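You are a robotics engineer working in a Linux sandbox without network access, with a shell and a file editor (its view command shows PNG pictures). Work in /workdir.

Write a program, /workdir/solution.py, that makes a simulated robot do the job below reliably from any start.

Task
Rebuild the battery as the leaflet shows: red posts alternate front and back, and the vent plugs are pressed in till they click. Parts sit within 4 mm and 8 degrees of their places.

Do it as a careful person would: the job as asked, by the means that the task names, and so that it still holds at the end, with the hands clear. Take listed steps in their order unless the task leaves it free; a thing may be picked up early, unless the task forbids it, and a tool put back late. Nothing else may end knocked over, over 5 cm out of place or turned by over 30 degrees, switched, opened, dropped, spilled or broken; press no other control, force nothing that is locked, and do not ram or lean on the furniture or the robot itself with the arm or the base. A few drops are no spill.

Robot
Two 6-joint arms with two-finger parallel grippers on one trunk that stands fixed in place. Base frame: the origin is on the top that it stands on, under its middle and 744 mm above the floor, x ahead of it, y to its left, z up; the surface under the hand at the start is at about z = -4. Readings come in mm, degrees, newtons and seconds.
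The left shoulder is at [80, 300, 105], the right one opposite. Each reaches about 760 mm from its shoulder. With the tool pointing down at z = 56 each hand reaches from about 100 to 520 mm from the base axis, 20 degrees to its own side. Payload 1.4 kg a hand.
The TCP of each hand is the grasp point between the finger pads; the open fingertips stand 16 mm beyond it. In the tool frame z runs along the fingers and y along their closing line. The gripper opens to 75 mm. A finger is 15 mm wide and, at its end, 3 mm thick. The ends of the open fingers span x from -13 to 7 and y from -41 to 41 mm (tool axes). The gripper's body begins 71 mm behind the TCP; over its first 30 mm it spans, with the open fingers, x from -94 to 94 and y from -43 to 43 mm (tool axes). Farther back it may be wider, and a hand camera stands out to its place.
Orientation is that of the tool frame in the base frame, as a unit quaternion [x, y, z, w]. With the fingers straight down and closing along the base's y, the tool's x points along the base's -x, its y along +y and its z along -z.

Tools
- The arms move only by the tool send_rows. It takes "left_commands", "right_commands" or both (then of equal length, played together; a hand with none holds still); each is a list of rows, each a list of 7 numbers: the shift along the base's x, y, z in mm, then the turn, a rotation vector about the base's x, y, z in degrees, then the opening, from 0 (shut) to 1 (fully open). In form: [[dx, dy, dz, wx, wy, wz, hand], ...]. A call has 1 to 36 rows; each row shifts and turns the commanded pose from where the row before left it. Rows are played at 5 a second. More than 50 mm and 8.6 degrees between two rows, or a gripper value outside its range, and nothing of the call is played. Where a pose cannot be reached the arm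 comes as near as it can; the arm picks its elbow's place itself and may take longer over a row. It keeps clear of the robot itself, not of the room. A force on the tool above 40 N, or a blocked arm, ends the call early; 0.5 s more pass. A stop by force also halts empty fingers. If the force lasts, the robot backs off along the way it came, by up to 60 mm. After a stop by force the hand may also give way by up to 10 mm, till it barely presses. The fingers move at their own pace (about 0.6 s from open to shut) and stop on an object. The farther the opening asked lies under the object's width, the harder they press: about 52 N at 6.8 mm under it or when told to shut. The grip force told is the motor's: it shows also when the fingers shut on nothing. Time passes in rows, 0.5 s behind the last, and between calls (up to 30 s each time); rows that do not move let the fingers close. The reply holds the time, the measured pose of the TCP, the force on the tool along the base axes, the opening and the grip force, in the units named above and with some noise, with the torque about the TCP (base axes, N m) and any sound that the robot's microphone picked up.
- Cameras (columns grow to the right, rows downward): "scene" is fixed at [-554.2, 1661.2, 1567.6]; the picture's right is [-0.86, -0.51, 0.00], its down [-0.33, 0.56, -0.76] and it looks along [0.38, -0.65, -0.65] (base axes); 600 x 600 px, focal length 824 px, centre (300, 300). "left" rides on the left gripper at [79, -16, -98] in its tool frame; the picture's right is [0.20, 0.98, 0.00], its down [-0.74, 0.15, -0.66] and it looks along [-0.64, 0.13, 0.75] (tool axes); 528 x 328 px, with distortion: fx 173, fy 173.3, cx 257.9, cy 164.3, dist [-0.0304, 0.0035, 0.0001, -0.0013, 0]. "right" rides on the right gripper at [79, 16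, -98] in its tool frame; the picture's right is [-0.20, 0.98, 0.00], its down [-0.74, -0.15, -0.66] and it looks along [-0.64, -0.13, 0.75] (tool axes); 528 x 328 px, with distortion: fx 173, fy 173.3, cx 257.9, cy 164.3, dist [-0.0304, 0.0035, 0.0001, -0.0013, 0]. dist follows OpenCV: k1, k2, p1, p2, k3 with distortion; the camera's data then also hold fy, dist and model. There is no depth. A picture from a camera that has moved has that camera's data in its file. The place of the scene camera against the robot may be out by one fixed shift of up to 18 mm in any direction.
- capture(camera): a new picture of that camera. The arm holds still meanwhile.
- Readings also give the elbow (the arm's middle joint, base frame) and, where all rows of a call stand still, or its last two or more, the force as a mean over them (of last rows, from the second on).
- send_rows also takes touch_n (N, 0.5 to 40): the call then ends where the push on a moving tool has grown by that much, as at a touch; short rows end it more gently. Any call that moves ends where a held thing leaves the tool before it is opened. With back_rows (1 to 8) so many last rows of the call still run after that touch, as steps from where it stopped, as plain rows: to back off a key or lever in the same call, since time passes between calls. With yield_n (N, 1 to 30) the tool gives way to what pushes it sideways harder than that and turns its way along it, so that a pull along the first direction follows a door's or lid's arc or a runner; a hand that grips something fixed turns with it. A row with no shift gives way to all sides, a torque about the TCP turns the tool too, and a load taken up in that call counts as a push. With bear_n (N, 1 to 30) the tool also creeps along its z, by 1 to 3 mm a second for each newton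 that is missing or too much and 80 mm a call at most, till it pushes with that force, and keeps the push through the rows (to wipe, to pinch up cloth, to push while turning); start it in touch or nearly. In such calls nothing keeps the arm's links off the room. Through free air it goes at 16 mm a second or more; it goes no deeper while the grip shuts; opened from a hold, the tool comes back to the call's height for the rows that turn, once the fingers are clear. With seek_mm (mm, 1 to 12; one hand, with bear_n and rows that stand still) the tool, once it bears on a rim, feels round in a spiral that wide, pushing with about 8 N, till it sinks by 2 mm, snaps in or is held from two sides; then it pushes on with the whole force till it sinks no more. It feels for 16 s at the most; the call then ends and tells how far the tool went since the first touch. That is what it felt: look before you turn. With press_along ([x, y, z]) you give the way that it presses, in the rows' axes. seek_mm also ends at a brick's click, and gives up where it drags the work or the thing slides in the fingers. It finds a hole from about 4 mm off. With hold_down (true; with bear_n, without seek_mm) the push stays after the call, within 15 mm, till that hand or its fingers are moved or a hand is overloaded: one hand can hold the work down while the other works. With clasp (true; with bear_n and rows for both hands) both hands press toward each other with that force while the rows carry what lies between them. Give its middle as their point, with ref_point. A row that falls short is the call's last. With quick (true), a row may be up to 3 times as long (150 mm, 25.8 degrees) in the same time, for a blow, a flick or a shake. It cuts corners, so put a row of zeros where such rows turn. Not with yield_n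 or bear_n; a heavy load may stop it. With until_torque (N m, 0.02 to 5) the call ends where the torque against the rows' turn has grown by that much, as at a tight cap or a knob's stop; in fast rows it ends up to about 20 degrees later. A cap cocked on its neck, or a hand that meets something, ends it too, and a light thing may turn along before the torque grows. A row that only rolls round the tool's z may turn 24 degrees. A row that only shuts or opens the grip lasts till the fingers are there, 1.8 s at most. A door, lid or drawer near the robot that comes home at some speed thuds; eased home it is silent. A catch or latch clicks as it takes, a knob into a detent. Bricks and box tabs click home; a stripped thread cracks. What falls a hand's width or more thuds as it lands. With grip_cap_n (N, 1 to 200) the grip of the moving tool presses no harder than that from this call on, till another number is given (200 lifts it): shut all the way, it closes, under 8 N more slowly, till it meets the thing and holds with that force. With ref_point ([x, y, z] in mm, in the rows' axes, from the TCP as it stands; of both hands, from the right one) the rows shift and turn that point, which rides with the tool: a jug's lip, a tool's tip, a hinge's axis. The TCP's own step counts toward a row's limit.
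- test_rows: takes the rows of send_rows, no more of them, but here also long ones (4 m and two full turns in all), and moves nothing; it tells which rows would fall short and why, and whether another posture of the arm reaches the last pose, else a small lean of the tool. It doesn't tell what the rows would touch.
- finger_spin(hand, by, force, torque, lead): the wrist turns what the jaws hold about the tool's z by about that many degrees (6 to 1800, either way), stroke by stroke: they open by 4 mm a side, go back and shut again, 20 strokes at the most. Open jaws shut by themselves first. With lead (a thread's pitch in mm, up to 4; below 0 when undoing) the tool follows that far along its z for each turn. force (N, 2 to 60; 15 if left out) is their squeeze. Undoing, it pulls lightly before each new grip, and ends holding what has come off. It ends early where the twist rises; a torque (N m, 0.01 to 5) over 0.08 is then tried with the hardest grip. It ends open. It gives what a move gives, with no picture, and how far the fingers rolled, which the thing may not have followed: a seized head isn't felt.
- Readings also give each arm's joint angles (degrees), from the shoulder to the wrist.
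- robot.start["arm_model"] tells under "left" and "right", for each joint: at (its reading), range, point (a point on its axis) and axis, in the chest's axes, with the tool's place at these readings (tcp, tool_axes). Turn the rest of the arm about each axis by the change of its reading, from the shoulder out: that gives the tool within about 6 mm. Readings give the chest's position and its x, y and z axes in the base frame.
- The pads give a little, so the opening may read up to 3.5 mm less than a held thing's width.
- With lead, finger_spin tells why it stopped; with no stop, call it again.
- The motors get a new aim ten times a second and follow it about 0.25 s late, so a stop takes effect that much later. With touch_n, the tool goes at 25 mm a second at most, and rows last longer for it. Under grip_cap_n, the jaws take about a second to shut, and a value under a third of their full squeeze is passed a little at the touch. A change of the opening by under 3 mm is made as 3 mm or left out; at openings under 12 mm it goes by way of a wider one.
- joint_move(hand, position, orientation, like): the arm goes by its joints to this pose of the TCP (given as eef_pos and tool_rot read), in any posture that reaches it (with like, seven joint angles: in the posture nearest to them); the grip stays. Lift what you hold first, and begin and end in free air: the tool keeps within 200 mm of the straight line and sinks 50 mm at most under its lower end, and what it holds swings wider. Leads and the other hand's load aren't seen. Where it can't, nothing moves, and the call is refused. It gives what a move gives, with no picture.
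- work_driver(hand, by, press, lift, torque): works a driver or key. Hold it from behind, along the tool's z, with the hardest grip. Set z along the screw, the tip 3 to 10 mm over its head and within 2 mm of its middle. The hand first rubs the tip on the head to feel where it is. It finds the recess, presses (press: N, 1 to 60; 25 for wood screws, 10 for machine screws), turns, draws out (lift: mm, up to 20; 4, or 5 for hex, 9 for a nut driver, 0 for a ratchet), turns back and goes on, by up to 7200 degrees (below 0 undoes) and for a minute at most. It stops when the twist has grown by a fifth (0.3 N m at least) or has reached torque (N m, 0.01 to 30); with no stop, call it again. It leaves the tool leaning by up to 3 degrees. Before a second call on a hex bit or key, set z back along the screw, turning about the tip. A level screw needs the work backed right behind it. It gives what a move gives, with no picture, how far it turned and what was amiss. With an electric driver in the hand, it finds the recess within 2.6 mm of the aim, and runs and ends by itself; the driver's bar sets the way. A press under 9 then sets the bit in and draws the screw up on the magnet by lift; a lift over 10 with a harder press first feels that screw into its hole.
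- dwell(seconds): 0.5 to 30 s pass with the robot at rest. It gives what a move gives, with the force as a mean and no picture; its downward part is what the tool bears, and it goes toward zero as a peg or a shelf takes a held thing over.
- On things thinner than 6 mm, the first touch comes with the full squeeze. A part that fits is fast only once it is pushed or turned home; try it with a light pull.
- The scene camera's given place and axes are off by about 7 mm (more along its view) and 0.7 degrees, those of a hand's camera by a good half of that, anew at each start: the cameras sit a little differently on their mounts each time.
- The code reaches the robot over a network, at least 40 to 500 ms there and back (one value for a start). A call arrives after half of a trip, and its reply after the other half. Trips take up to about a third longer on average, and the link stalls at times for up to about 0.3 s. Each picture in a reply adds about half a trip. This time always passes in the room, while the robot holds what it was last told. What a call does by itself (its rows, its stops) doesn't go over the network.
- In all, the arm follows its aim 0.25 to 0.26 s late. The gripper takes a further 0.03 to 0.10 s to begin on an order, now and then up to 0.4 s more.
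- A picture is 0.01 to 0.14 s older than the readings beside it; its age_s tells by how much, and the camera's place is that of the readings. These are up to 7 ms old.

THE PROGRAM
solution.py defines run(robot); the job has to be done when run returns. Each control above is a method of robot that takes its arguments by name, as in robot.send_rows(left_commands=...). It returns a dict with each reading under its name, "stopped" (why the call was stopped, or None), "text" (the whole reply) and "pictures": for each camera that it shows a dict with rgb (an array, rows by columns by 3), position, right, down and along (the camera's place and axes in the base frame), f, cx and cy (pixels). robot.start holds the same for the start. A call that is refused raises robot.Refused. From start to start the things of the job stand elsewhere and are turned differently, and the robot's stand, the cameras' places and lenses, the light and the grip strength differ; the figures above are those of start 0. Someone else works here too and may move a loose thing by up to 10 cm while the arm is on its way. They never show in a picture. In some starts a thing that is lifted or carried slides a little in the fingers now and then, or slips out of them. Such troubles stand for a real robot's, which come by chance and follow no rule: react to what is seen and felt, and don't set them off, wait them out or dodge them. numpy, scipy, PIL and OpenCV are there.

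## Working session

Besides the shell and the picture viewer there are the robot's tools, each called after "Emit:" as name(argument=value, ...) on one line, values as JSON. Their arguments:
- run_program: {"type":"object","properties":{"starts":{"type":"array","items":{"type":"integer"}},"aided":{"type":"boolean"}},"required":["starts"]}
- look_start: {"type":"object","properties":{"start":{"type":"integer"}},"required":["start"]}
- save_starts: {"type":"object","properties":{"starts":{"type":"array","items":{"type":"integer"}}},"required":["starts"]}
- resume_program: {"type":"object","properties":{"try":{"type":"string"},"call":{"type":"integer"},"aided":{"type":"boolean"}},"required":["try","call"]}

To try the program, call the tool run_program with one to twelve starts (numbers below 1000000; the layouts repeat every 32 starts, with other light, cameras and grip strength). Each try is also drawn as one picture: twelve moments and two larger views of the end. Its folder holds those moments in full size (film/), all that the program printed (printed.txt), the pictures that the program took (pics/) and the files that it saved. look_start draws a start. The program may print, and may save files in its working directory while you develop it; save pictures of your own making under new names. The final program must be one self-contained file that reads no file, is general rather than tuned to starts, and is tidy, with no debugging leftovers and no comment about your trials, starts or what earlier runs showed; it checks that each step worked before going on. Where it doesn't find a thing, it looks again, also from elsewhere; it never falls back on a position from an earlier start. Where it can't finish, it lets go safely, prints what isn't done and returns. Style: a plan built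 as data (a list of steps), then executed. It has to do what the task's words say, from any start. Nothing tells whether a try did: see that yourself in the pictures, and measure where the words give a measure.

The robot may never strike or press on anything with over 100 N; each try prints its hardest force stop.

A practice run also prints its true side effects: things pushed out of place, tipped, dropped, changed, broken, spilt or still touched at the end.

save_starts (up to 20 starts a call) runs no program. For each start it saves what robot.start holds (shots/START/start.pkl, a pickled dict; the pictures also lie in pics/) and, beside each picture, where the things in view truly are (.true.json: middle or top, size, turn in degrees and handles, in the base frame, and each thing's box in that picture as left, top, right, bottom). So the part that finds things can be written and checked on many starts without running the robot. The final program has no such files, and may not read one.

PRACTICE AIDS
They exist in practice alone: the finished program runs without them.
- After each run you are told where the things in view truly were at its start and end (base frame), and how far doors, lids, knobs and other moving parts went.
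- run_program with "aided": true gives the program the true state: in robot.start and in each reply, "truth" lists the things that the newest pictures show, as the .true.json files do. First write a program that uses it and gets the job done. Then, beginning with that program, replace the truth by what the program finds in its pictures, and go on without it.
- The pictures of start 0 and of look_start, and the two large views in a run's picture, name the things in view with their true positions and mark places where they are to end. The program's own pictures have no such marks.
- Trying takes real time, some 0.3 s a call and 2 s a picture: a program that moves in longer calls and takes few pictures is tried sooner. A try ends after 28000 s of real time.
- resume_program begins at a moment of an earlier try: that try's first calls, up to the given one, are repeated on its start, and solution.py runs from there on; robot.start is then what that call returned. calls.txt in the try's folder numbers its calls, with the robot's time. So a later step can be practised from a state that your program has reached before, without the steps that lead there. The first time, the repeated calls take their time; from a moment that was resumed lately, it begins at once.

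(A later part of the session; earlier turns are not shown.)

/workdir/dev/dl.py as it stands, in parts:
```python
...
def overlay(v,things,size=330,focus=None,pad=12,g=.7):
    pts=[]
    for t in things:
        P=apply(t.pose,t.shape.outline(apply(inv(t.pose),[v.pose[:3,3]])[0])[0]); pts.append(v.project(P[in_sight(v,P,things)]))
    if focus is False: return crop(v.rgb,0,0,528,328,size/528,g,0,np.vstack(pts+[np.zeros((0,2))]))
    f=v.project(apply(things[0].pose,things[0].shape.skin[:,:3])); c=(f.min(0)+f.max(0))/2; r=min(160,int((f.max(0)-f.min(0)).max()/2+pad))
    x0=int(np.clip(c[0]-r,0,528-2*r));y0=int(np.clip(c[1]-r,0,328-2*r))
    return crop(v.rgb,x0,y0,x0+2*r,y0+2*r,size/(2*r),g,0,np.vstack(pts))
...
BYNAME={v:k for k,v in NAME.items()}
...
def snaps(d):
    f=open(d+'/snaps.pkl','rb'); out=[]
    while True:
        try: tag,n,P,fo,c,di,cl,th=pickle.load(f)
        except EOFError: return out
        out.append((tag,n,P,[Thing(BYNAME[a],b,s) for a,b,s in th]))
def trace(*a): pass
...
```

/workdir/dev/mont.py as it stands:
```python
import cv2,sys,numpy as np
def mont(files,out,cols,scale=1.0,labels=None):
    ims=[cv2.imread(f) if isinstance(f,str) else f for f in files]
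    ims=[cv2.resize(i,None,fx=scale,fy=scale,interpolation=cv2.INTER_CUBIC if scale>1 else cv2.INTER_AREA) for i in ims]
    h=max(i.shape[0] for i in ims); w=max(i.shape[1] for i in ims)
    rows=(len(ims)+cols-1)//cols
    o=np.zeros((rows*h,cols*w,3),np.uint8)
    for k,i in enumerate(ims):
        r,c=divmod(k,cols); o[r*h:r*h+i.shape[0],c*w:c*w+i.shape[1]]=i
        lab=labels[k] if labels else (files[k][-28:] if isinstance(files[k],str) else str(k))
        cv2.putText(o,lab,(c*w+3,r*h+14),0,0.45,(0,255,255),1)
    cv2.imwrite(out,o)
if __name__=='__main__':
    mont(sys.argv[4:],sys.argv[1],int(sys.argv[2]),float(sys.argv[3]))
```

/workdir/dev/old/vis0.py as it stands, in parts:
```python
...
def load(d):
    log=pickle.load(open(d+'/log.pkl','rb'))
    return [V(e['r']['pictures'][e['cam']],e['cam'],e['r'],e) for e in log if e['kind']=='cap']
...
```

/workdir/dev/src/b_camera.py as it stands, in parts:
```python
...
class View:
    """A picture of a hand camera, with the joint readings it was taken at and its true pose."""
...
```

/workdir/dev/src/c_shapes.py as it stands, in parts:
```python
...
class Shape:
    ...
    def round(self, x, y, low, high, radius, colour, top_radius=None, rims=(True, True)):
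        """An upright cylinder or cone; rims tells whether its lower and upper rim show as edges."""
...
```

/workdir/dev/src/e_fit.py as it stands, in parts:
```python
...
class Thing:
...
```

```bash
cd /workdir/dev; cat src/d_arm.py; cat ed.py
```

```text
# --------------------------------------------------------------------------------------------------
# The arms
# --------------------------------------------------------------------------------------------------

# Cross sections of a finger from its tip to its root: z, x of its back, x of its front, thickness.
FINGER = np.array([[14.0, -6.0, 6.5, 2.5], [-15.0, -35.0, 7.5, 7.0], [-39.0, -60.0, 7.5, 17.0],
                   [-54.0, -95.0, 7.5, 23.5], [-72.0, -95.0, 8.0, 23.5]])
# Balls that the robot keeps off its upper arm's axis: centre, radius, and the finger that each goes with.
GRIPPER_BALLS = np.array([[-75, 0, -70, 93, 0], [85, -22, -112, 67, 0], [-42, 0, -151, 80, 0], [-20, 0, -80, 88, 0],
                          [-19, 0, -57, 94, 1], [-19, 0, -57, 94, -1]], float)
# The same for the robot's body; all but the last two are on both sides of the gripper.
BODY_BALLS = np.array([[-2, 9, 6, 9, 1], [-81, 50, -62, 17, 0], [-13, 41, -46, 25, 0], [-59, 0, -83, 39, 0],
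                       [84, -17, -112, 17, 0], [32, 0, -121, 18, 0]], float)
LINK_RADIUS = 48.0
DEAD_BAND = np.array([0.35, 0.65, 0.55, 0.5, 0.45, 0.35])   # degrees by which friction holds a joint back
STIFFNESS = np.array([1.4, 1.8, 1.4, 0.17, 0.17, 0.17])     # N m for each degree that a joint lags


def gripper_shape(opening):
    """The gripper's body and fingers in tool axes, as far as they hide things."""
    shape = Shape(0.0)
    shape.wedge(np.array([(x, y, z) for x in (-95.0, 9.0) for y in (-50.0, 50.0) for z in (-67.0, -130.0)]))
    for side in (-1.0, 1.0):
        sections = [[(x, side * (opening / 2 + y), z) for x in (back, front) for y in (0.0, thickness)]
                    for z, back, front, thickness in FINGER]
        for near, far in zip(sections, sections[1:]):
            shape.wedge(np.array(near + far))
    return shape


def link_balls(hand, joints):
    """Centres of balls of LINK_RADIUS that cover the arm from its shoulder to its wrist."""
    points, axes, _ = arm_chain(hand, joints)
    shoulder, elbow, knuckle, wrist = (points[..., k, None, :] for k in (1, 2, 3, 4))
    crook = elbow + 55.0 * unit(np.cross(knuckle - elbow, axes[..., 1, None, :]))
    shares = np.linspace(0.0, 1.0, 8)[:, None]
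    return np.concatenate([shoulder + shares * (elbow - shoulder), crook + shares * (knuckle - crook),
                           (knuckle + wrist) / 2, wrist, wrist + 48.0 * axes[..., 4, None, :]], -2)


def fold_margin(hand, joints, opening):
    """Degrees by which the elbow may yet bend before the robot keeps the gripper off the upper arm."""
    margin, bent = np.full(joints.shape[:-1], 20.0), joints[..., 2] > 112.0
    points, _, tools = arm_chain(hand, joints[bent])
    balls = apply(tools, GRIPPER_BALLS[:, :3] * [1, SIDE[hand], 1]) - points[:, 1, None]
    apart = (np.broadcast_to(opening, bent.shape)[bent] / 2 - 12.0)[:, None] * GRIPPER_BALLS[:, 4]
    balls, along = balls + apart[..., None] * tools[:, None, :3, 1], unit(points[:, 2] - points[:, 1])[:, None]
    gaps = norm(balls - along * np.maximum(np.sum(balls * along, -1, keepdims=True), 0.0)) - GRIPPER_BALLS[:, 3]
    margin[bent] = gaps.min(1) / 4.5
    return margin


def body_margin(hand, joints, opening):
    """Millimetres that the hand may yet go before the robot keeps it off the arms' feet and the pole between them."""
    balls = np.vstack([BODY_BALLS, BODY_BALLS[:-2] * [1, -1, 1, 1, -1]])
    centres = (balls[:, :3] + np.outer(balls[:, 4], [0.0, opening / 2, 0.0])) * [1, SIDE[hand], 1]
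    x, y, z = np.concatenate([apply(forward(hand, joints), centres), link_balls(hand, joints)[:, 10:]], 1).T
    aside = np.abs(np.abs(y) - 300.0)
    foot = box_distance(np.abs(x - 66.0) - 25.0, aside - 104.0, z + 0.21 * aside - 80.0)
    socket, pole = box_distance(np.hypot(x, y) - 49.0, z - 50.0), np.hypot(0.93 * x + 0.35 * z - 32.0, y) - 20.0
    return (np.min([foot, socket, pole], 0).T - np.append(balls[:, 3], [37.0] * 9)).min(1)


class Mishap(Exception):
    """Something did not go as planned."""


class Arm:
    """One arm with its camera. Paths are lists of the joint readings wanted, one for each row."""

    def __init__(self, robot, hand):
        self.robot, self.hand = robot, hand
        self.calibration = Calibration(hand, robot.start)
        self.opening, self.load, self.held, self.bias = FULL_OPENING, 0.0, np.eye(4), np.zeros(6)
        self.light, self.clicked, self.partner = np.log([110.0, 110.0, 110.0]), False, None
        self.note(robot.start)
        self.aim, self.command, self.adrift = self.joints, forward(hand, self.joints), False

    def note(self, reply):
        hand = self.hand
        told = pose(Rotation.from_quat(reply[hand + "_tool_rot"]).as_matrix(), reply[hand + "_eef_pos"])
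        self.joints, self.width = inverse(hand, told), reply[hand + "_grip_width"]
        self.holding = self.opening == 0.0 and self.width > 4.0 and reply[hand + "_grip_force"] > 8.0
        heard = reply.get("text", "").partition("heard:")[2]
        self.clicked = (self.clicked or "snap" in heard or "click" in heard) and "pop" not in heard
        if interruption(reply):
            self.aim, self.command, self.adrift = self.joints, told, True

    def tool_at(self, joints):
        return self.calibration.true_tool(joints, self.load)

    @property
    def tool(self):
        return self.tool_at(self.joints)

    @property
    def target(self):
        return self.tool_at(self.aim)

    @property
    def miss(self):
        return difference(self.target, self.tool)

    def joints_for(self, tool):
        return self.calibration.reading_for(tool, self.load)

    def eased(self, tools, opening, spare):
        """These poses (n x 4 x 4), tilted outward where the arm is stretched or the wrist at its stop,
        and shifted outward where the arm is folded too far, till so many degrees are to spare."""
        outward = unit((tools[:, :3, 3] - arm_base(self.hand)) * [1, 1, 0])
        for _ in range(20):
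            joints = self.joints_for(tools)
            strained = np.minimum(joints[:, 2:3] - JOINT_LOW[2], JOINT_HIGH[3] - joints[:, 3:4]) < spare
            folded = fold_margin(self.hand, joints, opening)[:, None] < spare
            if not (strained | folded).any():
                break
            tools = nudged(tools, np.hstack([3.0 * outward * folded, 1.5 * np.cross(outward, UP) * strained]))
        return tools

    def near(self, tools):
        """Joint readings for a pose or several, eased as far as need be."""
        eased = self.eased(np.reshape(tools, (-1, 4, 4)), max(self.opening, self.width), 0.3)
        return self.joints_for(eased.reshape(tools.shape))

    def leaning(self, joints, newtons):
        """How far beyond these readings the soft joints must be sent to push the held part up so hard."""
        points, axes, tool = arm_chain(self.hand, joints)
        return 0.001 * newtons * np.cross(axes, apply(tool, self.held[None, :3, 3]) - points)[..., 2] / STIFFNESS

    def commands_for(self, path):
        return forward(self.hand, np.clip(path + self.bias + self.leaning(path, 9.81 * self.load), *JOINT_STOPS))

    def rows_along(self, path):
        commands = self.commands_for(path)
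        steps = difference(commands, np.concatenate([[self.command], commands[:-1]]))
        pieces = np.maximum(norm(steps[:, :3]) / 49.0, norm(steps[:, 3:]) / 8.4).astype(int) + 1
        self.aim, self.command = path[-1], commands[-1]
        return np.repeat(steps / pieces[:, None], pieces, 0)

    def play(self, path, **options):
        play_together({self: np.asarray(path)}, **options)

    def line(self, tool, stride):
        """The path straight to a pose, in steps of at most stride mm."""
        step = difference(tool, self.target)
        count = int(max(norm(step[:3]), 4.0 * norm(step[3:])) / stride) + 1
        return unbroken(self.aim, self.near(nudged(self.target, np.outer(np.arange(1, count + 1) / count, step))))

    def creep(self, tool, stride):
        """Goes straight to a pose while a tremor keeps the joints' friction from bending the way."""
        path = self.line(tool, stride)
        sizes = np.append(np.ones(len(path)), [1.5, 1.3, 1.0, 0.7, 0.0])
        self.play(np.vstack([path, [path[-1]] * 5]) + tremor(sizes))

    def settle(self, tool, tolerance):
        """Comes to rest at a pose in free air: a fading tremor, and what is still missed goes into the bias."""
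        path = self.line(tool, 25.0)
        for gain in (0.7, 0.5, 0.4):
            self.play(np.vstack([path, path[-1] + tremor([2.0, 1.7, 1.4, 1.1, 0.85, 0.6, 0.0])]))
            path, miss = path[-1:], self.miss
            trace('   settle', miss, self.aim - self.joints)  #DEV
            if max(norm(miss[:3] * [1, 1, 0.6]), 0.8 * norm(miss[3:])) < tolerance:
                break
            self.learn(gain)

    def learn(self, gain):
        """Adds a share of what is missed to the bias, which may shift the tool by 12 mm at the most."""
        bias = self.bias + gain * (self.aim - self.joints)
        effect = difference(*forward(self.hand, [self.aim + bias, self.aim]))
        self.bias = bias * 12.0 / max(norm(effect * [1, 1, 1, 3, 3, 3]), 12.0)

    def grip(self, opening):
        self.opening = opening
        self.play([self.aim] * 2)

    def press(self, newtons):
        """Pushes the held part straight down, by degrees up to this force, and eases off at a click. Returns
        the force at hand: a tilted tool gives less, as the aim may lie only so far beyond where it is."""
        rest = self.aim
        lag = difference(*forward(self.hand, [rest + self.leaning(rest, 1.0), rest]))
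        newtons = min(newtons, 95.0 / norm(lag[:3]), 18.5 / norm(lag[3:]))
        for force in np.linspace(0.0, newtons, round(newtons / 6.0) + 1)[1:]:
            self.play(rest + self.leaning(rest, -force) + tremor([1.0, 1.0, 0.0]))
            trace('   press', force, difference(self.tool, self.tool_at(rest)), self.robot.last[self.hand + '_wrist_force'], self.clicked)  #DEV
            if self.clicked:
                break
        self.play(np.linspace(self.aim, rest + self.leaning(rest, -3.0), 4)[1:])
        return newtons

    def regain_command(self):
        """After a stop the robot's own aim is unknown; a move to a full pose sets it anew."""
        if self.adrift:
            here = self.commands_for(self.joints)
            with suppress(self.robot.Refused):
                reply = self.robot.joint_move(hand=self.hand, position=here[:3, 3].tolist(),
                                              orientation=Rotation.from_matrix(here[:3, :3]).as_quat().tolist())
                self.adrift, self.aim, self.command = False, self.joints, here
                self.take_reply(reply)

    def take_reply(self, reply):
        for arm in (self, self.partner):
            arm.note(reply)
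        if interruption(reply):
            raise Mishap(interruption(reply))


def interruption(reply):
    """Why a call was cut short, if it was."""
    if "out of reach" in reply.get("text", ""):
        return "the arm fell short"
    return (reply.get("stopped") or "").split(";")[0]


def unbroken(start, path):
    """The path up to where it jumps."""
    path = np.vstack([start, path])
    path = path[np.logical_and.accumulate(np.abs(np.diff(path, axis=0, prepend=path[:1])).max(1) < 30.0)]
    return path[1:] if len(path) > 1 else path


def tremor(sizes):
    """Joint offsets that alternate from row to row, in units of the play that friction leaves."""
    return np.outer((-1.0) ** np.arange(len(sizes), 0, -1) * sizes, DEAD_BAND * [1, 1, -1, 1, 1, 1])


def play_together(paths, **options):
    """Takes the arms along their paths."""
    leader, steps = next(iter(paths)), {arm: arm.rows_along(path) for arm, path in paths.items()}
    rows = {arm: np.zeros((max(map(len, steps.values())), 7)) for arm in paths}
    for arm, table in rows.items():
        table[:len(steps[arm]), :6], table[:, 6] = steps[arm], min(arm.opening / FULL_OPENING, 1.0)
    for first in range(0, len(table), 36):
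        commands = {arm.hand + "_commands": table[first:first + 36].tolist() for arm, table in rows.items()}
        leader.take_reply(leader.robot.send_rows(**commands, **options))


def joint_line(start, end, stride=40.0):
    """Joint readings from start (left out) to end, in steps of at most stride mm at the tool."""
    shares = np.linspace(0.0, 1.0, 41)
    tools = forward("left", start + shares[:, None] * (end - start))
    steps = difference(tools[1:], tools[:-1])
    way = np.cumsum(np.append(0.0, np.maximum(norm(steps[:, :3]), 5.8 * norm(steps[:, 3:])) + 1e-6))
    marks = np.linspace(0.0, way[-1], int(way[-1] / stride) + 2)[1:]
    return start + np.interp(marks, way, shares)[:, None] * (end - start)


def mask_robot(view, tool, opening, balls):
    """Marks the pixels of the view that its own gripper, or an arm's balls, may cover."""
    height, width = view.clear.shape
    rays = view.rays(np.mgrid[1.5:width:4, 1.5:height:4].T.reshape(-1, 2))
    centres = balls - view.pose[:3, 3]
    covered = (rays @ centres.T > np.sqrt(np.maximum(norm(centres) ** 2 - LINK_RADIUS ** 2, 1.0))).any(1)
    covered = cv2.resize(covered.reshape(-1, len(range(2, width, 4))).astype(np.uint8), (width, height))
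    for corners in gripper_shape(opening).hulls:
        cv2.fillConvexPoly(covered, cv2.convexHull(np.round(view.project(apply(tool, corners))).astype(np.int32)), 1)
    view.clear = 1 - cv2.dilate(covered, np.ones((5, 5)))
def sub(f,a,b,n=1):
    import glob
    f=f if '/' in f or '.' in f else glob.glob('/workdir/dev/src/'+f+'_*.py')[0]
    s=open(f).read(); assert a in s,(f,a); open(f,'w').write(s.replace(a,b,n))
def cut(f,a,b,new):
    """replace from the start of a up to (not including) b"""
    import glob
    f=f if '/' in f or '.' in f else glob.glob('/workdir/dev/src/'+f+'_*.py')[0]
    s=open(f).read(); i=s.index(a); j=s.index(b,i+1) if b else len(s); open(f,'w').write(s[:i]+new+s[j:])
```

```bash
cd /workdir/dev; python3 - <<'E'
import glob,re,collections
import numpy as np
S=collections.defaultdict(list)
for f in sorted(glob.glob('/workdir/runs/02[3-7]_start*/trace.txt')):
    cur=None
    for l in open(f):
        w=l.split()
        if len(w)>3 and w[2]=='==':
            cur=(w[3] if w[3]!='plus' else 'cover'); first=True; tag=f.split('/')[3]+' '+w[0]
        if len(w)>3 and w[2]=='held' and cur and first:
            S[cur].append((float(w[3]),tag)); first=False
for k,v in S.items():
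    v.sort(); print(k,len(v),np.percentile([a for a,_ in v],[5,25,50,75,95]).round(2)); print('   ',v[:14])
E
grep -n "vent plug" /workdir/runs/027_start7/trace.txt | cut -c1-170
```

```text
plate 213 [0.55 0.61 0.65 0.7  0.76]
    [(0.35, '025_start13 97/64'), (0.5, '027_start3 117/68'), (0.5, '027_start3 152/76'), (0.51, '026_start17 171/79'), (0.51, '026_start17 345/157'), (0.52, '027_start3 309/153'), (0.53, '027_start1 190/82'), (0.54, '023_start10 116/68'), (0.54, '023_start10 205/87'), (0.54, '023_start18 393/145'), (0.55, '023_start15 232/92'), (0.55, '023_start9 119/68'), (0.56, '026_start20 154/76'), (0.56, '027_start22 263/96')]
lid 24 [0.75 0.8  0.82 0.83 0.85]
    [(0.75, '025_start7 267/107'), (0.75, '026_start17 363/161'), (0.75, '027_start3 331/157'), (0.77, '025_start0 266/97'), (0.79, '025_start12 325/108'), (0.79, '026_start12 402/177'), (0.8, '023_start9 253/94'), (0.8, '027_start7 236/93'), (0.81, '026_start22 285/100'), (0.81, '026_start5 294/111'), (0.81, '027_start11 318/115'), (0.81, '027_start22 282/100'), (0.82, '023_start15 251/96'), (0.82, '025_start14 231/92')]
link 120 [0.51 0.62 0.69 0.75 0.81]
    [(0.47, '027_start3 351/161'), (0.48, '025_start7 287/111'), (0.49, '026_start17 501/201'), (0.5, '026_start17 634/271'), (0.5, '027_start3 425/173'), (0.5, '027_start7 259/97'), (0.51, '027_start3 370/164'), (0.52, '025_start12 418/124'), (0.52, '025_start14 274/100'), (0.52, '027_start7 476/169'), (0.53, '025_start14 257/97'), (0.53, '025_start14 308/106'), (0.53, '026_start17 384/165'), (0.53, '026_start17 479/198')]
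vent 161 [0.62 0.71 0.78 0.82 0.91]
    [(0.48, '025_start12 921/264'), (0.49, '027_start7 602/183'), (0.51, '026_start22 617/164'), (0.56, '023_start14 650/189'), (0.58, '025_start12 837/249'), (0.61, '025_start12 1012/287'), (0.61, '027_start7 797/212'), (0.62, '023_start14 345/111'), (0.62, '026_start20 518/143'), (0.62, '027_start3 536/187'), (0.63, '025_start12 507/133'), (0.63, '026_start22 1415/335'), (0.64, '025_start12 485/131'), (0.64, '026_start12 559/211')]
cover 21 [0.67 0.76 0.8  0.83 0.9 ]
    [(0.65, '027_start11 586/151'), (0.67, '026_start5 590/150'), (0.69, '025_start13 613/164'), (0.75, '027_start7 1185/320'), (0.76, '023_start10 592/149'), (0.76, '027_start1 842/244'), (0.77, '025_start0 514/130'), (0.78, '023_start10 574/147'), (0.78, '023_start15 591/163'), (0.79, '027_start22 584/153'), (0.8, '026_start20 535/145'), (0.81, '023_start9 524/140'), (0.82, '025_start14 502/139'), (0.82, '026_start12 776/247')]
282:495/172 t1012 == vent plug of cell 1 right [ 309.0 -466.2   18.8] w17 tilt 0>0 1.70 SEAT part 0>0
299:515/174 t1053 DONE vent plug of cell 1
300:515/174 t1053 == vent plug of cell 2 right [ 309.6 -506.3   18.5] w17 tilt 0>0 1.69 SEAT part 0>0
317:535/176 t1095 DONE vent plug of cell 2
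318:535/176 t1095 == vent plug of cell 3 right [ 310.2 -546.2   18.7] w17 tilt 0>0 1.72 SEAT part 0>0
336:556/178 t1138 DONE vent plug of cell 3
337:556/178 t1138 == vent plug of cell 4 right [ 310.9 -586.3   18.5] w17 tilt 0>0 1.75 SEAT part 0>0
356:578/180 t1184 DONE vent plug of cell 4
357:578/180 t1184 == vent plug of cell 5 right [ 404.6 -704.5    9.8] w17 tilt 15>14 4.36 SEAT part 0>0
376:600/182 t1234 DONE vent plug of cell 5
377:600/182 t1234 == vent plug of cell 6 right [ 292.9 -358.0   11.8] w17 tilt 27>37 11.50 SEAT part 64>0
379:602/183 t1237 == vent plug of cell 6 right [ 292.4 -358.6   11.2] w17 tilt 34>30 11.91 SEAT part 64>0
509:721/197 t1464 == vent plug of cell 6 right [ 410.0 -300.0   10.5] w17 tilt 0>0 2.75 SEAT part 0>0
511:723/198 t1471 == vent plug of cell 6 right [ 411.6 -292.5    8.7] w17 tilt 0>0 2.75 SEAT part 0>0
603:797/212 t1632 == vent plug of cell 6 right [ 410.0 -300.0   10.5] w17 tilt 7>7 7.69 SEAT part 0>0
733:916/226 t1859 == vent plug of cell 6 right [ 410.0 -300.0   10.5] w17 tilt 0>0 13.31 SEAT part 0>0
735:918/227 t1866 == vent plug of cell 6 right [ 404.1 -302.8    7.5] w17 tilt 0>0 14.11 SEAT part 0>0
831:1090/305 t2132 == vent plug of cell 6 right [ 410.9 -301.2   11.8] w17 tilt 29>35 23.67 relay part 180>115
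843:1109/308 t2198 == vent plug of cell 6 right [ 124.8 -484.4   11.3] w17 tilt 14>14 5.49 relay part 119>90
845:1111/309 t2206 == vent plug of cell 6 right [ 123.2 -485.4    8.9] w17 tilt 44>44 21.41 SEAT part 89>0
883:1146/315 t2280 == vent plug of cell 6 right [ 277.4 -319.2  111.0] w17 tilt 0>0 7.33 SEAT part 0>0
885:1148/316 t2286 == vent plug of cell 6 right [ 277.3 -319.2  111.7] w17 tilt 0>0 7.61 SEAT part 0>0
922:1185/320 t2356 DONE vent plug of cell 6
```

```bash
cd /workdir/dev; sed -n 377,925p /workdir/runs/027_start7/trace.txt | grep -v "settle\|lowered\| base\|press" | cut -c1-150 | awk '/held/{h++; if(h%3!=1) next} /caught/{c++; if(c%4!=1) next} {print}'
```

```text
600/182 t1234 == vent plug of cell 6 right [ 292.9 -358.0   11.8] w17 tilt 27>37 11.50 SEAT part 64>0
602/183 t1237  look 0.61 [-0.4 -0.5 -0.6 -0.4  0.2 32.2] T[-0.8 -0.9  1.5] t143/64
602/183 t1237 == vent plug of cell 6 right [ 292.4 -358.6   11.2] w17 tilt 34>30 11.91 SEAT part 64>0
604/184 t1242  look 0.59 [ -0.2   0.9  -0.5   0.4  -0.1 -16.3] T[-0.6 -1.8  2.0] t143/64
607/184 t1251  at grasp [ 0.5 -0.2  1.1 -0.1 -0.1  0.0]
608/184 t1253  width 16.80 [ 0.5  0.4  1.3 -0.1  0.0  0.1] 51.00
612/185 t1262  held 0.49 [-3.5  3.1  1.4 -0.9 -5.6  4.9] T[-4.2  2.8  3.2] t151/6 16.50
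616/185 t1274  caught [0.0 0.0] [ 0.8 -0.1  6.8] [-0.7  2.2]
633/188 t1304  held 0.49 [-0.3  0.1 -0.3  0.4  0.3 -0.6] T[-0.9 10.7  6.4] t155/0 16.50
640/189 t1321  caught [ 0.7 -6.0] [ 2.0 -7.2  5.9] [-1.1  3.6]
647/191 t1334  held 0.57 [ 3.6  3.8  4.8 -3.7 -6.9  3.6] T[-4.2  7.3 11.6] t157/8 16.50
680/193 t1394  caught [ 3.0 -4.3] [ 1.6  2.4 -4.0] [-1.1  3.6]
682/194 t1396  held 0.61 [-0.4 -0.3  0.2  0.1 -2.8 -0.8] T[-1.7  7.6 12.7] t167/2 16.20
713/196 t1450 MISHAP it doesn't go in
717/197 t1457  held 0.65 [ 0.6 -0.1 -1.5 -0.7 -1.0  0.6] T[ 1.0  4.9 12.0] t176/1 16.20
719/197 t1461  put down [ 1.3 -0.0  2.9  0.3 -0.6  0.4] T[ 2.7  6.3 14.2] t175/0
721/197 t1464 == vent plug of cell 6 right [ 410.0 -300.0   10.5] w17 tilt 0>0 2.75 SEAT part 0>0
723/198 t1471  look 0.81 [ 1.6  7.5 -1.8  1.8  0.1 -0.1] T[0.1 1.8 2.0] t180/1
723/198 t1471 == vent plug of cell 6 right [ 411.6 -292.5    8.7] w17 tilt 0>0 2.75 SEAT part 0>0
725/199 t1474  look 0.77 [-0.0  0.9 -1.7  1.2 -0.1 -0.1] T[0.1 1.0 3.7] t180/1
728/199 t1482  at grasp [ 0.9  0.4  2.8 -0.1 -0.3  0.2]
729/199 t1484  at grasp [ 0.5  0.6 -0.2 -0.1 -0.0  0.1]
730/199 t1485  width 16.50 [ 0.5  0.4 -0.2 -0.1 -0.0  0.1] 50.80
738/200 t1505  caught [0.0 0.0] [1.3 0.0 4.7] [-2.4  0.4]
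744/202 t1516  held 0.72 [ 0.0 -0.1  0.0  0.3 -0.0  0.0] T[ 2.6 -0.8  3.5] t178/0 16.50
756/204 t1544  caught [1.4 1.6] [1.9 0.7 5.0] [-2.1  0.3]
758/205 t1546  held 0.73 [ 0.1  0.1 -0.1  0.2  0.0  0.0] T[ 2.3 -1.2  3.6] t178/0 16.50
773/208 t1579  held 0.73 [ 0.1  0.0 -0.2  0.1 -0.2  0.0] T[ 3.4 -0.5  3.2] t178/0 16.50
775/208 t1585  caught [-1.1 -0.9] [-0.4 -1.5  5.2] [-1.9  0.3]
785/211 t1605  held 0.71 [ 0.1  0.1 -0.2  0.0 -0.1  0.0] T[ 3.0 -1.1  2.1] t178/0 16.50
789/211 t1616 MISHAP it doesn't go in
795/212 t1629  put down [ 1.9 -0.5  1.9 -0.2 -0.5  0.1] T[3.7 1.3 3.2] t177/0
797/212 t1632 == vent plug of cell 6 right [ 410.0 -300.0   10.5] w17 tilt 7>7 7.69 SEAT part 0>0
799/213 t1639  look 0.79 [ 3.1  0.5 -2.1 -2.4  0.5  0.7] T[-1.4 -2.2  2.3] t180/2
802/213 t1647  at grasp [ 0.8  1.6  1.4  0.1 -0.1  0.3]
803/213 t1649  at grasp [-1.7  0.7 -0.4 -0.0  0.4  0.1]
804/213 t1651  width 16.50 [-1.7  0.7 -0.4 -0.0  0.4  0.1] 51.20
811/214 t1669  caught [0.0 0.0] [ 1.0 -0.2  4.6] [-3.2  0.5]
813/215 t1671  held 0.62 [-0.5 -0.2  0.2  0.4 -1.6 -1.1] T[ 1.8 -1.5  3.3] t176/1 16.50
826/218 t1699  held 0.63 [-0.6 -0.1  0.8 -0.1 -0.4  0.2] T[ 1.9 -0.7  4.6] t176/0 16.50
828/218 t1706  caught [ 1.5 -2.1] [ 2.7 -2.3  3.9] [-2.7  0.5]
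852/221 t1745  held 0.62 [-0.1 -0.0 -0.1  0.2  0.1 -0.0] T[ 1.6 -1.7  4.6] t178/0 16.50
873/222 t1782  caught [ 4.0 -3.1] [ 3.8 -3.9  3.0] [-2.7  0.5]
886/224 t1803  held 0.61 [-0.2 -0.1  0.2  0.2 -0.4  0.4] T[ 0.5 -1.1  5.3] t177/0 16.50
908/225 t1843 MISHAP it doesn't go in
914/226 t1856  put down [-1.0 -0.8  2.0  0.2  0.0  0.1] T[-2.3 -0.7  6.2] t177/0
916/226 t1859 == vent plug of cell 6 right [ 410.0 -300.0   10.5] w17 tilt 0>0 13.31 SEAT part 0>0
918/227 t1866  look 0.74 [-5.9 -2.8 -3.0  0.8 -0.6 -0.2] T[2.6 0.1 3.2] t180/0
918/227 t1866 == vent plug of cell 6 right [ 404.1 -302.8    7.5] w17 tilt 0>0 14.11 SEAT part 0>0
920/228 t1868  look 0.69 [ 1.4 -0.4 -1.5  0.3 -0.9 -0.2] T[1.2 0.5 4.7] t180/0
924/228 t1879  at grasp [ 2.4  0.6  1.5  0.1 -0.3  0.2]
925/228 t1881  at grasp [ 1.2  0.5  0.1 -0.0 -0.1  0.2]
926/228 t1883  width 16.50 [ 0.7  0.9 -0.1  0.0  0.0  0.2] 51.30
931/229 t1893  held 0.72 [ 0.2  1.0  0.0  1.3 -1.7  0.1] T[ 2.1 -0.8  5.0] t180/1 16.50
935/229 t1904  caught [0.0 0.0] [ 0.8 -0.5  3.9] [-2.5  0.4]
946/232 t1925  held 0.74 [ 0.1 -0.0 -0.3  0.3 -0.1  0.0] T[ 1.8 -2.0  4.4] t177/0 16.50
954/233 t1945  caught [1.6 0.7] [2.4 0.1 4.2] [-2.3  0.3]
960/235 t1956  held 0.75 [ 0.1  0.0 -0.1  0.3 -0.1  0.0] T[ 2.8 -1.9  3.2] t177/0 16.50
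971/237 t1982  caught [4.8 0.7] [ 4.8 -0.3  4.9] [-2.1  0.2]
973/238 t1984  held 0.72 [ 0.0  0.0 -0.0  0.0  0.0  0.0] T[ 2.7 -1.7  3.2] t177/0 16.50
985/240 t2012 MISHAP it doesn't go in
989/241 t2019  held 0.71 [ 0.2  0.0 -0.8 -0.4 -1.1 -0.1] T[3.1 1.2 1.7] t177/0 16.50
991/241 t2024  put down [ 1.4 -1.1  4.7 -0.2 -0.3  0.3] T[ 3.7 -0.7  6.2] t177/0
1090/305 t2132   recheck cover [ 378.1 -652.6   16.0] 0.81
1090/305 t2132   recheck plug [ 410.0 -300.0   10.5] 0.55
1090/305 t2132   found plug [ 410.9 -301.2   11.8] 179.72 0.76 T[ 0.8 -0.5 -1.1] t180/179
1090/305 t2132 == vent plug of cell 6 right [ 410.9 -301.2   11.8] w17 tilt 29>35 23.67 relay part 180>115
1093/306 t2162  look 0.88 [-0.0 -0.2 -2.3  1.1 -0.4 -0.2] T[ 0.8 -0.3  1.1] t180/178
1097/306 t2173  at grasp [ 0.7  0.5  1.2 -0.2  0.0  0.1]
1098/306 t2174  width 16.50 [ 0.7  0.2  1.2 -0.2  0.0  0.1] 51.40
1106/307 t2195  put down [ 1.2  0.6  0.8 -0.1 -0.4 -0.3] T[ 1.4  1.8 -0.5] t117/115
1109/308 t2198  look 0.59 [-5.2 -4.4 -0.8  0.1  5.5  6.3] T[-1.4  0.2 -2.7] t65/119
1109/308 t2198 == vent plug of cell 6 right [ 124.8 -484.4   11.3] w17 tilt 14>14 5.49 relay part 119>90
1111/309 t2206  look 0.69 [ -1.5  -1.0  -2.5  17.9 -24.1  -2.7] T[ 0.1  1.2 -0.2] t65/89
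1111/309 t2206 == vent plug of cell 6 right [ 123.2 -485.4    8.9] w17 tilt 44>44 21.41 SEAT part 89>0
1113/310 t2211  look 0.85 [ -3.8   1.7  -2.1  11.4 -22.6 -15.9] T[ 3.9 -0.4  1.9] t65/64
1116/310 t2221  at grasp [ 1.7 -0.4  0.8  0.0 -0.3  0.2]
1117/310 t2223  at grasp [ 0.3 -0.5 -0.1 -0.0 -0.1  0.1]
1118/310 t2224  width 16.50 [ 0.6 -0.4 -0.1 -0.0 -0.0  0.1] 50.80
1125/311 t2242  caught [0.0 0.0] [1.9 0.2 4.1] [ 0.2 -0.7]
1127/312 t2245  held 0.90 [ 0.1 -0.0 -0.1  0.0  0.2  0.0] T[ 0.5 -1.6  4.8] t6/0 16.50
1146/315 t2280  after 0.93 [ 0.3  0.3 -1.0 -0.0 -0.1  0.0] T[-0.4 -0.0  0.7] t0/0 False
1146/315 t2280 == vent plug of cell 6 right [ 277.4 -319.2  111.0] w17 tilt 0>0 7.33 SEAT part 0>0
1148/316 t2286  look 0.93 [  -0.1   -0.1    0.8    0.2   -1.0 -158.7] T[-0.7 -0.2  0.9] t0/0
1148/316 t2286 == vent plug of cell 6 right [ 277.3 -319.2  111.7] w17 tilt 0>0 7.61 SEAT part 0>0
1150/317 t2288  look 0.95 [ 0.0 -0.4 -0.3 -0.3 -0.5 -0.0] T[-0.7  0.2  1.2] t0/0
1153/317 t2296  at grasp [ 0.5  0.2  0.1  0.3 -0.0  0.1]
1154/317 t2298  width 16.50 [ 0.5  0.3  0.1  0.3 -0.0  0.1] 50.80
1158/318 t2306  held 0.88 [-0.1  0.6  0.0  0.5 -1.4  0.0] T[-0.3 -1.0  0.7] t0/0 16.50
1173/319 t2335  caught [-1.3  0.3] [-0.5  0.5  6.7] [-1.0  0.2]
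1182/320 t2351 TEXT heard: snap
1185/320 t2356 DONE vent plug of cell 6
1185/320 t2356 == plus terminal cover right [ 376.8 -652.5   17.2] w17 tilt 0>0 2.52 SEAT part 0>0
1187/321 t2362  look 0.91 [-0.6 -2.0 -1.6  0.1  0.9 -0.1] T[1.9 1.8 1.1] t0/0
```

```bash
cd /workdir/dev; cat q42.py; cat q47.py; cat sn.py; cat dl.py; sed -n '/^def plug_shape/,/^def link_shape/p' src/c_shapes.py | head -50; grep -n "PLUG\b\|COVER\b" src/c_shapes.py
```

```text
from dl import *
# single-view at_rest on recorded looks
ims=[];lab=[]
for d in sorted(glob.glob('/workdir/runs/'+sys.argv[1])):
    if not os.path.exists(d+'/snaps.pkl'): continue
    S=[s for s in snaps(d) if s[0]=='look' and s[3][0].shape in (PLUG,COVER)]
    if not S: continue
    vs,cal=loadrun(d); o=''
    for tag,n,P,(t,) in S:
        v=vs[n-1]; v.pose=P; mask_robot(v,P@inv(cal[v.hand].mount),v.opening,np.zeros((1,3))+5000)
        t0=time.time(); r=at_rest(t,[v],[]); F=sorted(t.fits[:-1],key=lambda e:-e[0]); alt=[e for e in F if e[1].pose[:3,2]@r.pose[:3,2]*(1 if t.shape is PLUG else np.sign(e[1].pose[:3,2]@r.pose[:3,2]))<.85][0]
        o+=' %d:%d>%d(%.2f>%.2f m%.2f/%.2f/%.2f d%.1f)'%(n,angle_between(t.pose[:3,2],UP),angle_between(r.pose[:3,2],UP),t.score,r.score,F[0][0],alt[0],t.fits[-1][0],norm(r.place-t.place))
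        ims.append(overlay(v,[r],220,pad=16)); lab.append('%d'%n)
    print(d[-11:],o,'%.1fs'%(time.time()-t0))
mont(ims[:32],'/workdir/view/a.png',8,1,lab)
from dl import *
ims=[]
for a in sys.argv[1:]:
    r,n=a.split(':'); d='/workdir/runs/'+r; n=int(n)
    fs=[f for f in sorted(glob.glob(d+'/pics/*.png'),key=lambda f:int(f.split('/')[-1].split('_')[0])) if '/000_' not in f]
    im=cv2.imread(fs[n-1]); c=[s for s in snaps(d) if s[1]==n][0][3][0]; H=np.load(d+'/H.npy')
    area=(c.place[:2]-82,c.place[:2]+82); x,y=np.meshgrid(np.arange(area[1][0],area[0][0],-.5)[:328],np.arange(area[1][1],area[0][1],-.5)[:328],indexing='ij'); h=H[np.clip(((y-AREA[0,1])/3).round().astype(int),0,H.shape[0]-1),np.clip(((x-AREA[0,0])/3).round().astype(int),0,H.shape[1]-1)]
    b=cv2.applyColorMap(np.clip(h*5,0,255).astype(np.uint8),cv2.COLORMAP_TURBO)
    for p in ((area[1]-apply(c.pose,c.shape.edges[:,:3])[:,:2])/.5)[:,::-1].astype(int): cv2.circle(b,tuple(p.tolist()),1,(255,255,255),-1)
    ims.append(np.hstack([im,b]))
mont(ims,'/workdir/view/a.png',2,1,sys.argv[1:])
from dl import *
d=glob.glob('/workdir/runs/'+sys.argv[1])[0]; lo,hi=int(sys.argv[2]),int(sys.argv[3]); full=len(sys.argv)>4
f=open(d+'/snaps.pkl','rb'); ims=[];lab=[]
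fs=sorted(glob.glob(d+'/pics/*.png'),key=lambda f:int(f.split('/')[-1].split('_')[0])); fs=[f for f in fs if '/000_' not in f]
while True:
    try: tag,n,P,fo,c,di,cl,th=pickle.load(f)
    except EOFError: break
    if not lo<=n<=hi: continue
    v=View.__new__(View); v.pose,v.focal,v.centre,v.distortion=P,fo,c,di; v.rgb=cv2.imread(fs[n-1])[...,::-1].copy(); v.clear=np.unpackbits(cl).reshape(328,528)
    T=[Thing(BYNAME[a],b,s) for a,b,s in th]
    ims.append(overlay(v,T,600,False) if full else overlay(v,T,300,pad=22)); lab.append('%d %s '%(n,tag)+' '.join('%.2f'%t.score for t in T[:2]))
mont(ims,'/workdir/view/a.png',3 if full else 6,1,lab)
import os; os.environ['OPENBLAS_NUM_THREADS']='1'
import glob,pickle,json,re,time,sys,os
for _f in sorted(glob.glob('/workdir/dev/src/*.py')): exec(compile(open(_f).read(),_f,'exec'))
from mont import mont
np.set_printoptions(precision=2,suppress=True,linewidth=220)
def startof(d):
    s=int(re.search(r'start(\d+)',d).group(1)); return pickle.load(open(f'/workdir/shots/{s}/start.pkl','rb'))
def loadp(d):
    st=startof(d); cal={h:Calibration(h,st) for h in SIDE}; out=[]
    for f in sorted(glob.glob(d+'/pics/*.png'),key=lambda f:int(f.split('/')[-1].split('_')[0])):
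        h=f[:-4].split('_')[-1]
        if h=='scene': continue
        p=json.load(open(f[:-3]+'json')); p['rgb']=cv2.imread(f)[...,::-1].copy()
        v=View(h,p,cal[h],0.); v.file=f; out.append(v)
    return out,cal
def truth(d):
    s=int(re.search(r'start(\d+)',d).group(1))%32; return json.load(open(f'/workdir/shots/{s}/pics/000_scene.true.json'))['things']
def loadc(d):
    vs,cal=loadp(d); Ps,err,P=pickle.load(open(d+'/cal.pkl','rb'))
    for h in SIDE: cal[h].errors=err[h]
    for v in vs: v.pose=cal[v.hand].true_tool(v.joints)@cal[v.hand].mount
    for v,p in zip(vs,Ps): v.pose=p
    return vs,cal
def crop(rgb,x0,y0,x1,y1,s,gamma=1.0,grid=10,pts=None):
    im=cv2.resize((255*(rgb[y0:y1,x0:x1,::-1]/255.)**gamma).astype(np.uint8),None,fx=s,fy=s,interpolation=cv2.INTER_CUBIC)
    if grid:
        for x in range(-(-x0//grid)*grid,x1,grid):
            X=int((x-x0+.5)*s); cv2.putText(im,str(x),(X-10,10),0,.35,(0,255,255))
            for y in range(-(-y0//grid)*grid,y1,grid):
                Y=int((y-y0+.5)*s); cv2.circle(im,(X,Y),1,(0,255,255),-1)
                if x-x0<grid: cv2.putText(im,str(y),(0,Y+4),0,.35,(0,255,255))
    if pts is not None:
        for p in pts: cv2.circle(im,(int((p[0]-x0+.5)*s*4-2),int((p[1]-y0+.5)*s*4-2)),4,(255,0,255),-1,cv2.LINE_AA,2)
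    return im
def tri(obs):
    A=np.zeros((3,3));b=np.zeros(3)
    for o,r in obs: P=np.eye(3)-np.outer(r,r);A+=P;b+=P@o
    X=np.linalg.solve(A,b); return X,np.array([norm(np.cross(X-o,r)) for o,r in obs])
def overlay(v,things,size=330,focus=None,pad=12,g=.7):
    pts=[]
    for t in things:
        P=apply(t.pose,t.shape.outline(apply(inv(t.pose),[v.pose[:3,3]])[0])[0]); pts.append(v.project(P[in_sight(v,P,things)]))
    if focus is False: return crop(v.rgb,0,0,528,328,size/528,g,0,np.vstack(pts+[np.zeros((0,2))]))
    f=v.project(apply(things[0].pose,things[0].shape.skin[:,:3])); c=(f.min(0)+f.max(0))/2; r=min(160,int((f.max(0)-f.min(0)).max()/2+pad))
    x0=int(np.clip(c[0]-r,0,528-2*r));y0=int(np.clip(c[1]-r,0,328-2*r))
    return crop(v.rgb,x0,y0,x0+2*r,y0+2*r,size/(2*r),g,0,np.vstack(pts))
def readlog(d):
    f=open(d+'/log.pkl','rb'); out=[]
    while True:
        try: out.append(pickle.load(f))
        except Exception: return out
def told(h,r): return pose(Rotation.from_quat(r[h+'_tool_rot']).as_matrix(),r[h+'_eef_pos'])
def jr(h,r):
    j,s=r[h+'_joint angles'],SIDE[h]; return np.array([-s*j[0],j[1],j[3],j[4],s*(j[5]-90),s*j[6]])
def loadrun(d,most=9999):
    L=readlog(d); st=L[0][2]; cal={h:Calibration(h,st) for h in SIDE}; out=[]; last=dict(st)
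    fs=sorted(glob.glob(d+'/pics/*.png'),key=lambda f:int(f.split('/')[-1].split('_')[0])); fs=[f for f in fs if '/000_' not in f]
    for n,kw,r in L[1:]:
        if n!='capture': last.update(r); continue
        if len(out)>=most: break
        h=kw['camera']; f=fs.pop(0); assert h in f
        p=dict(r['pictures'][h]); p['rgb']=cv2.imread(f)[...,::-1].copy()
        v=View(h,p,cal[h],0.); v.opening=last[h+'_grip_width']; v.file=f; v.all={k:inverse(k,told(k,last)) for k in SIDE}
        if v.light is None: v.light=[o for o in out if o.hand==h][-1].light
        out.append(v)
    return out,cal
def masks(vs,cal):
    for v in vs: mask_robot(v,v.pose@inv(cal[v.hand].mount),v.opening,np.vstack([cal[h].links(v.all[h]) for h in SIDE]))
SHAPES={'lead plate pack':PACK,'battery lid':LID,'lead link':LINK,'vent plug':PLUG,'plus terminal cover':COVER}
NAME={PACK:'pack',LID:'lid',LINK:'link',PLUG:'plug',COVER:'cover',CASE:'case'}
def alltruth(d):
    out={}
    for t in truth(d)+[t for n,kw,r in readlog(d)[:98] for t in r.get('truth',[])]:
        if t['name'] in SHAPES: out[tuple(np.round(np.array(t['centre'])/1))]=t
    res=[]
    for t in out.values():
        if not any(norm(np.subtract(t['centre'],o['centre']))<3 for o in res): res.append(t)
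    return res
def ds(d):
    """calibrated survey of a run"""
    if isinstance(d,int): d=DS[d]
    vs,cal=loadrun(d,64)
    if not os.path.exists(d+'/cal.pkl'):
        masks(vs,cal); t0=time.time(); calibrate(vs,cal); masks(vs,cal); dt=time.time()-t0; A=[];B=[]
        tr=alltruth(d); z0=min(t['foot_top_z'][0] for t in tr if t['tilt']==0)
        for t in tr:
            if t['tilt']>0: continue
            T=pose(turn(2,t['yaw']+180),np.add(t['centre'],[0,0,-z0])); w=near(vs,T[:3,3],12)
            f=fit(Thing(SHAPES[t['name']],T),w,[14,8,2,1,1,3]); f=fit(f,w,[3,3,3,1,1,3])
            if f.score>.6: A.append(f.place);B.append(T[:3,3])
        A=np.array(A);B=np.array(B); a,b=(A-A.mean(0))*[1,1,0],(B-B.mean(0))*[1,1,0]; R=turn(2,np.degrees(np.arctan2(np.cross(a,b)[:,2].sum(),(a*b).sum()))); G=pose(R,(B.mean(0)-R@A.mean(0))*[1,1,0])
        print(d,'%.0fs'%dt,len(adjust.debug[1]),len(tr),len(A),'rms',np.sqrt(((apply(G,A)-B)**2).mean(0)),'G',difference(G,np.eye(4))[[0,1,5]],'zero',cal['left'].errors[9:12].round(1),cal['right'].errors[9:12].round(1),flush=True)
        pickle.dump(([v.pose for v in vs],{h:cal[h].errors for h in SIDE},shift(z=z0)@G),open(d+'/cal.pkl','wb'))
    Ps,err,G=pickle.load(open(d+'/cal.pkl','rb'))
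    for h in SIDE: cal[h].errors=err[h]
    for v,p in zip(vs,Ps): v.pose=p
    masks(vs,cal)
    return vs,cal,G
def near(vs,p,n):
    ok=[v for v in vs if in_sight(v,np.array([p]),[])[0]]
    return sorted(ok,key=lambda v:norm(v.pose[:3,3]-p))[:n]
DS={int(re.search(r'start(\d+)',f).group(1)):os.path.dirname(f) for f in sorted(glob.glob('/workdir/runs/*/things.pkl'))}
BYNAME={v:k for k,v in NAME.items()}
def things_of(s): return [Thing(BYNAME[n],p,sc) for n,p,sc in pickle.load(open(DS[s]+'/things.pkl','rb'))]
def ortho(vs,z=6,area=((-60,-700),(720,800)),cell=1.6,things=()):
    area=np.array(area,float); x,y=np.meshgrid(np.arange(area[1,0],area[0,0],-cell),np.arange(area[1,1],area[0,1],-cell),indexing='ij'); P=np.stack([x,y,0*x+z],-1).astype(np.float32)
    acc=np.zeros(P.shape,np.float32); W=np.zeros(x.shape,np.float32)
    for v in vs:
        px=v.project(P).astype(np.float32); w=cv2.remap(v.clear,px,None,0)*(250/norm(P-v.pose[:3,3]))**14
        acc+=cv2.remap(v.rgb,px,None,1)*w[...,None]; W+=w
    im=np.ascontiguousarray((255*(acc/(W[...,None]+1e-30)/255)**.8).astype(np.uint8)[...,::-1])
    for t in things:
        p=((area[1]-t.place[:2])/cell)[::-1].astype(int); cv2.circle(im,tuple(p.tolist()),int(min(t.shape.radius,40)/cell)+3,(255,0,255),1)
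    return im
def snaps(d):
    f=open(d+'/snaps.pkl','rb'); out=[]
    while True:
        try: tag,n,P,fo,c,di,cl,th=pickle.load(f)
        except EOFError: return out
        out.append((tag,n,P,[Thing(BYNAME[a],b,s) for a,b,s in th]))
def trace(*a): pass
def snap(*a): pass
def miss(t): return ''
def plug_shape():
    shape = Shape(2.0)
    shape.round(0.0, 0.0, -1.3, 9.7, 8.9, YELLOW)
    shape.round(0.0, 0.0, -8.0, -1.3, 5.7, YELLOW, rims=(False, False))
    shape.round(0.0, 0.0, -10.5, -8.0, 4.6, YELLOW, 5.7, rims=(True, False))
    return shape.finish()


def cover_shape():
    shape = Shape(2.0)
    shape.round(0.0, 0.0, -10.5, 10.5, 8.9, RED)
    shape.circle(np.array([0.0, 0.0, -10.5]), 5.3, RED, -UP, hole=True)
    return shape.finish()


def case_shape():
    """The case, with its origin in the middle of its rim, cell 1 toward -x and the label toward -y."""
    shape = Shape(8.0)
    shape.box((-89.0, -43.0, -CASE_HEIGHT), (89.0, 43.0, 0.0), BLACK)
    for side in (-1.0, 1.0):
        for x in CELLS:
            shape.line((x + 13.0 * side, -39.0, 0.0), (x + 13.0 * side, 39.0, 0.0), UP, (-side, 0, 0), ANY, 1)
            shape.line((x - 13.0, 39.2 * side, 0.0), (x + 13.0, 39.2 * side, 0.0), UP, (0, -side, 0), ANY, 1)
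        shape.line((52.0 * side, -43.0, -62.0), (52.0 * side, -43.0, -23.3), (0, -1, 0), (side, 0, 0), YELLOW, 1)
        height = -42.7 + 19.4 * side
        shape.line((-52.0, -43.0, height), (52.0, -43.0, height), (0, -1, 0), side * UP, YELLOW, 1)
    x, y, z = shape.skin[:, :3].T
    shape.skin[(np.abs(x) < 52.0) & (y < -42.0) & (np.abs(z + 42.7) < 19.4), 6] = YELLOW
    return shape.finish()


PACK, LID, LINK, PLUG, COVER, CASE = pack_shape(), lid_shape(), link_shape(), plug_shape(), cover_shape(), case_shape()
228:PACK, LID, LINK, PLUG, COVER, CASE = pack_shape(), lid_shape(), link_shape(), plug_shape(), cover_shape(), case_shape()
```

```bash
cd /workdir/dev; cat > sn2.py <<'E'
from dl import *
ims=[];lab=[]
for a in sys.argv[1:]:
    r,ns=a.split(':'); d=glob.glob('/workdir/runs/'+r)[0]; ns=[int(x) for x in ns.split(',')]
    f=open(d+'/snaps.pkl','rb')
    fs=sorted(glob.glob(d+'/pics/*.png'),key=lambda f:int(f.split('/')[-1].split('_')[0])); fs=[f for f in fs if '/000_' not in f]
    while True:
        try: tag,n,P,fo,c,di,cl,th=pickle.load(f)
        except EOFError: break
        if n not in ns: continue
        v=View.__new__(View); v.pose,v.focal,v.centre,v.distortion=P,fo,c,di; v.rgb=cv2.imread(fs[n-1])[...,::-1].copy(); v.clear=np.unpackbits(cl).reshape(328,528)
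        T=[Thing(BYNAME[a],b,s) for a,b,s in th]
        ims.append(overlay(v,T,260,pad=22)); lab.append('%d %s '%(n,tag)+' '.join('%.2f'%t.score for t in T[:2]))
mont(ims,'/workdir/view/a.png',6,1,lab)
E
python3 sn2.py 027_start7:183,184,185,188,191,197,198,199,200,213,214,227,228,229,306,308,181,182
```

```text
(no output)
```

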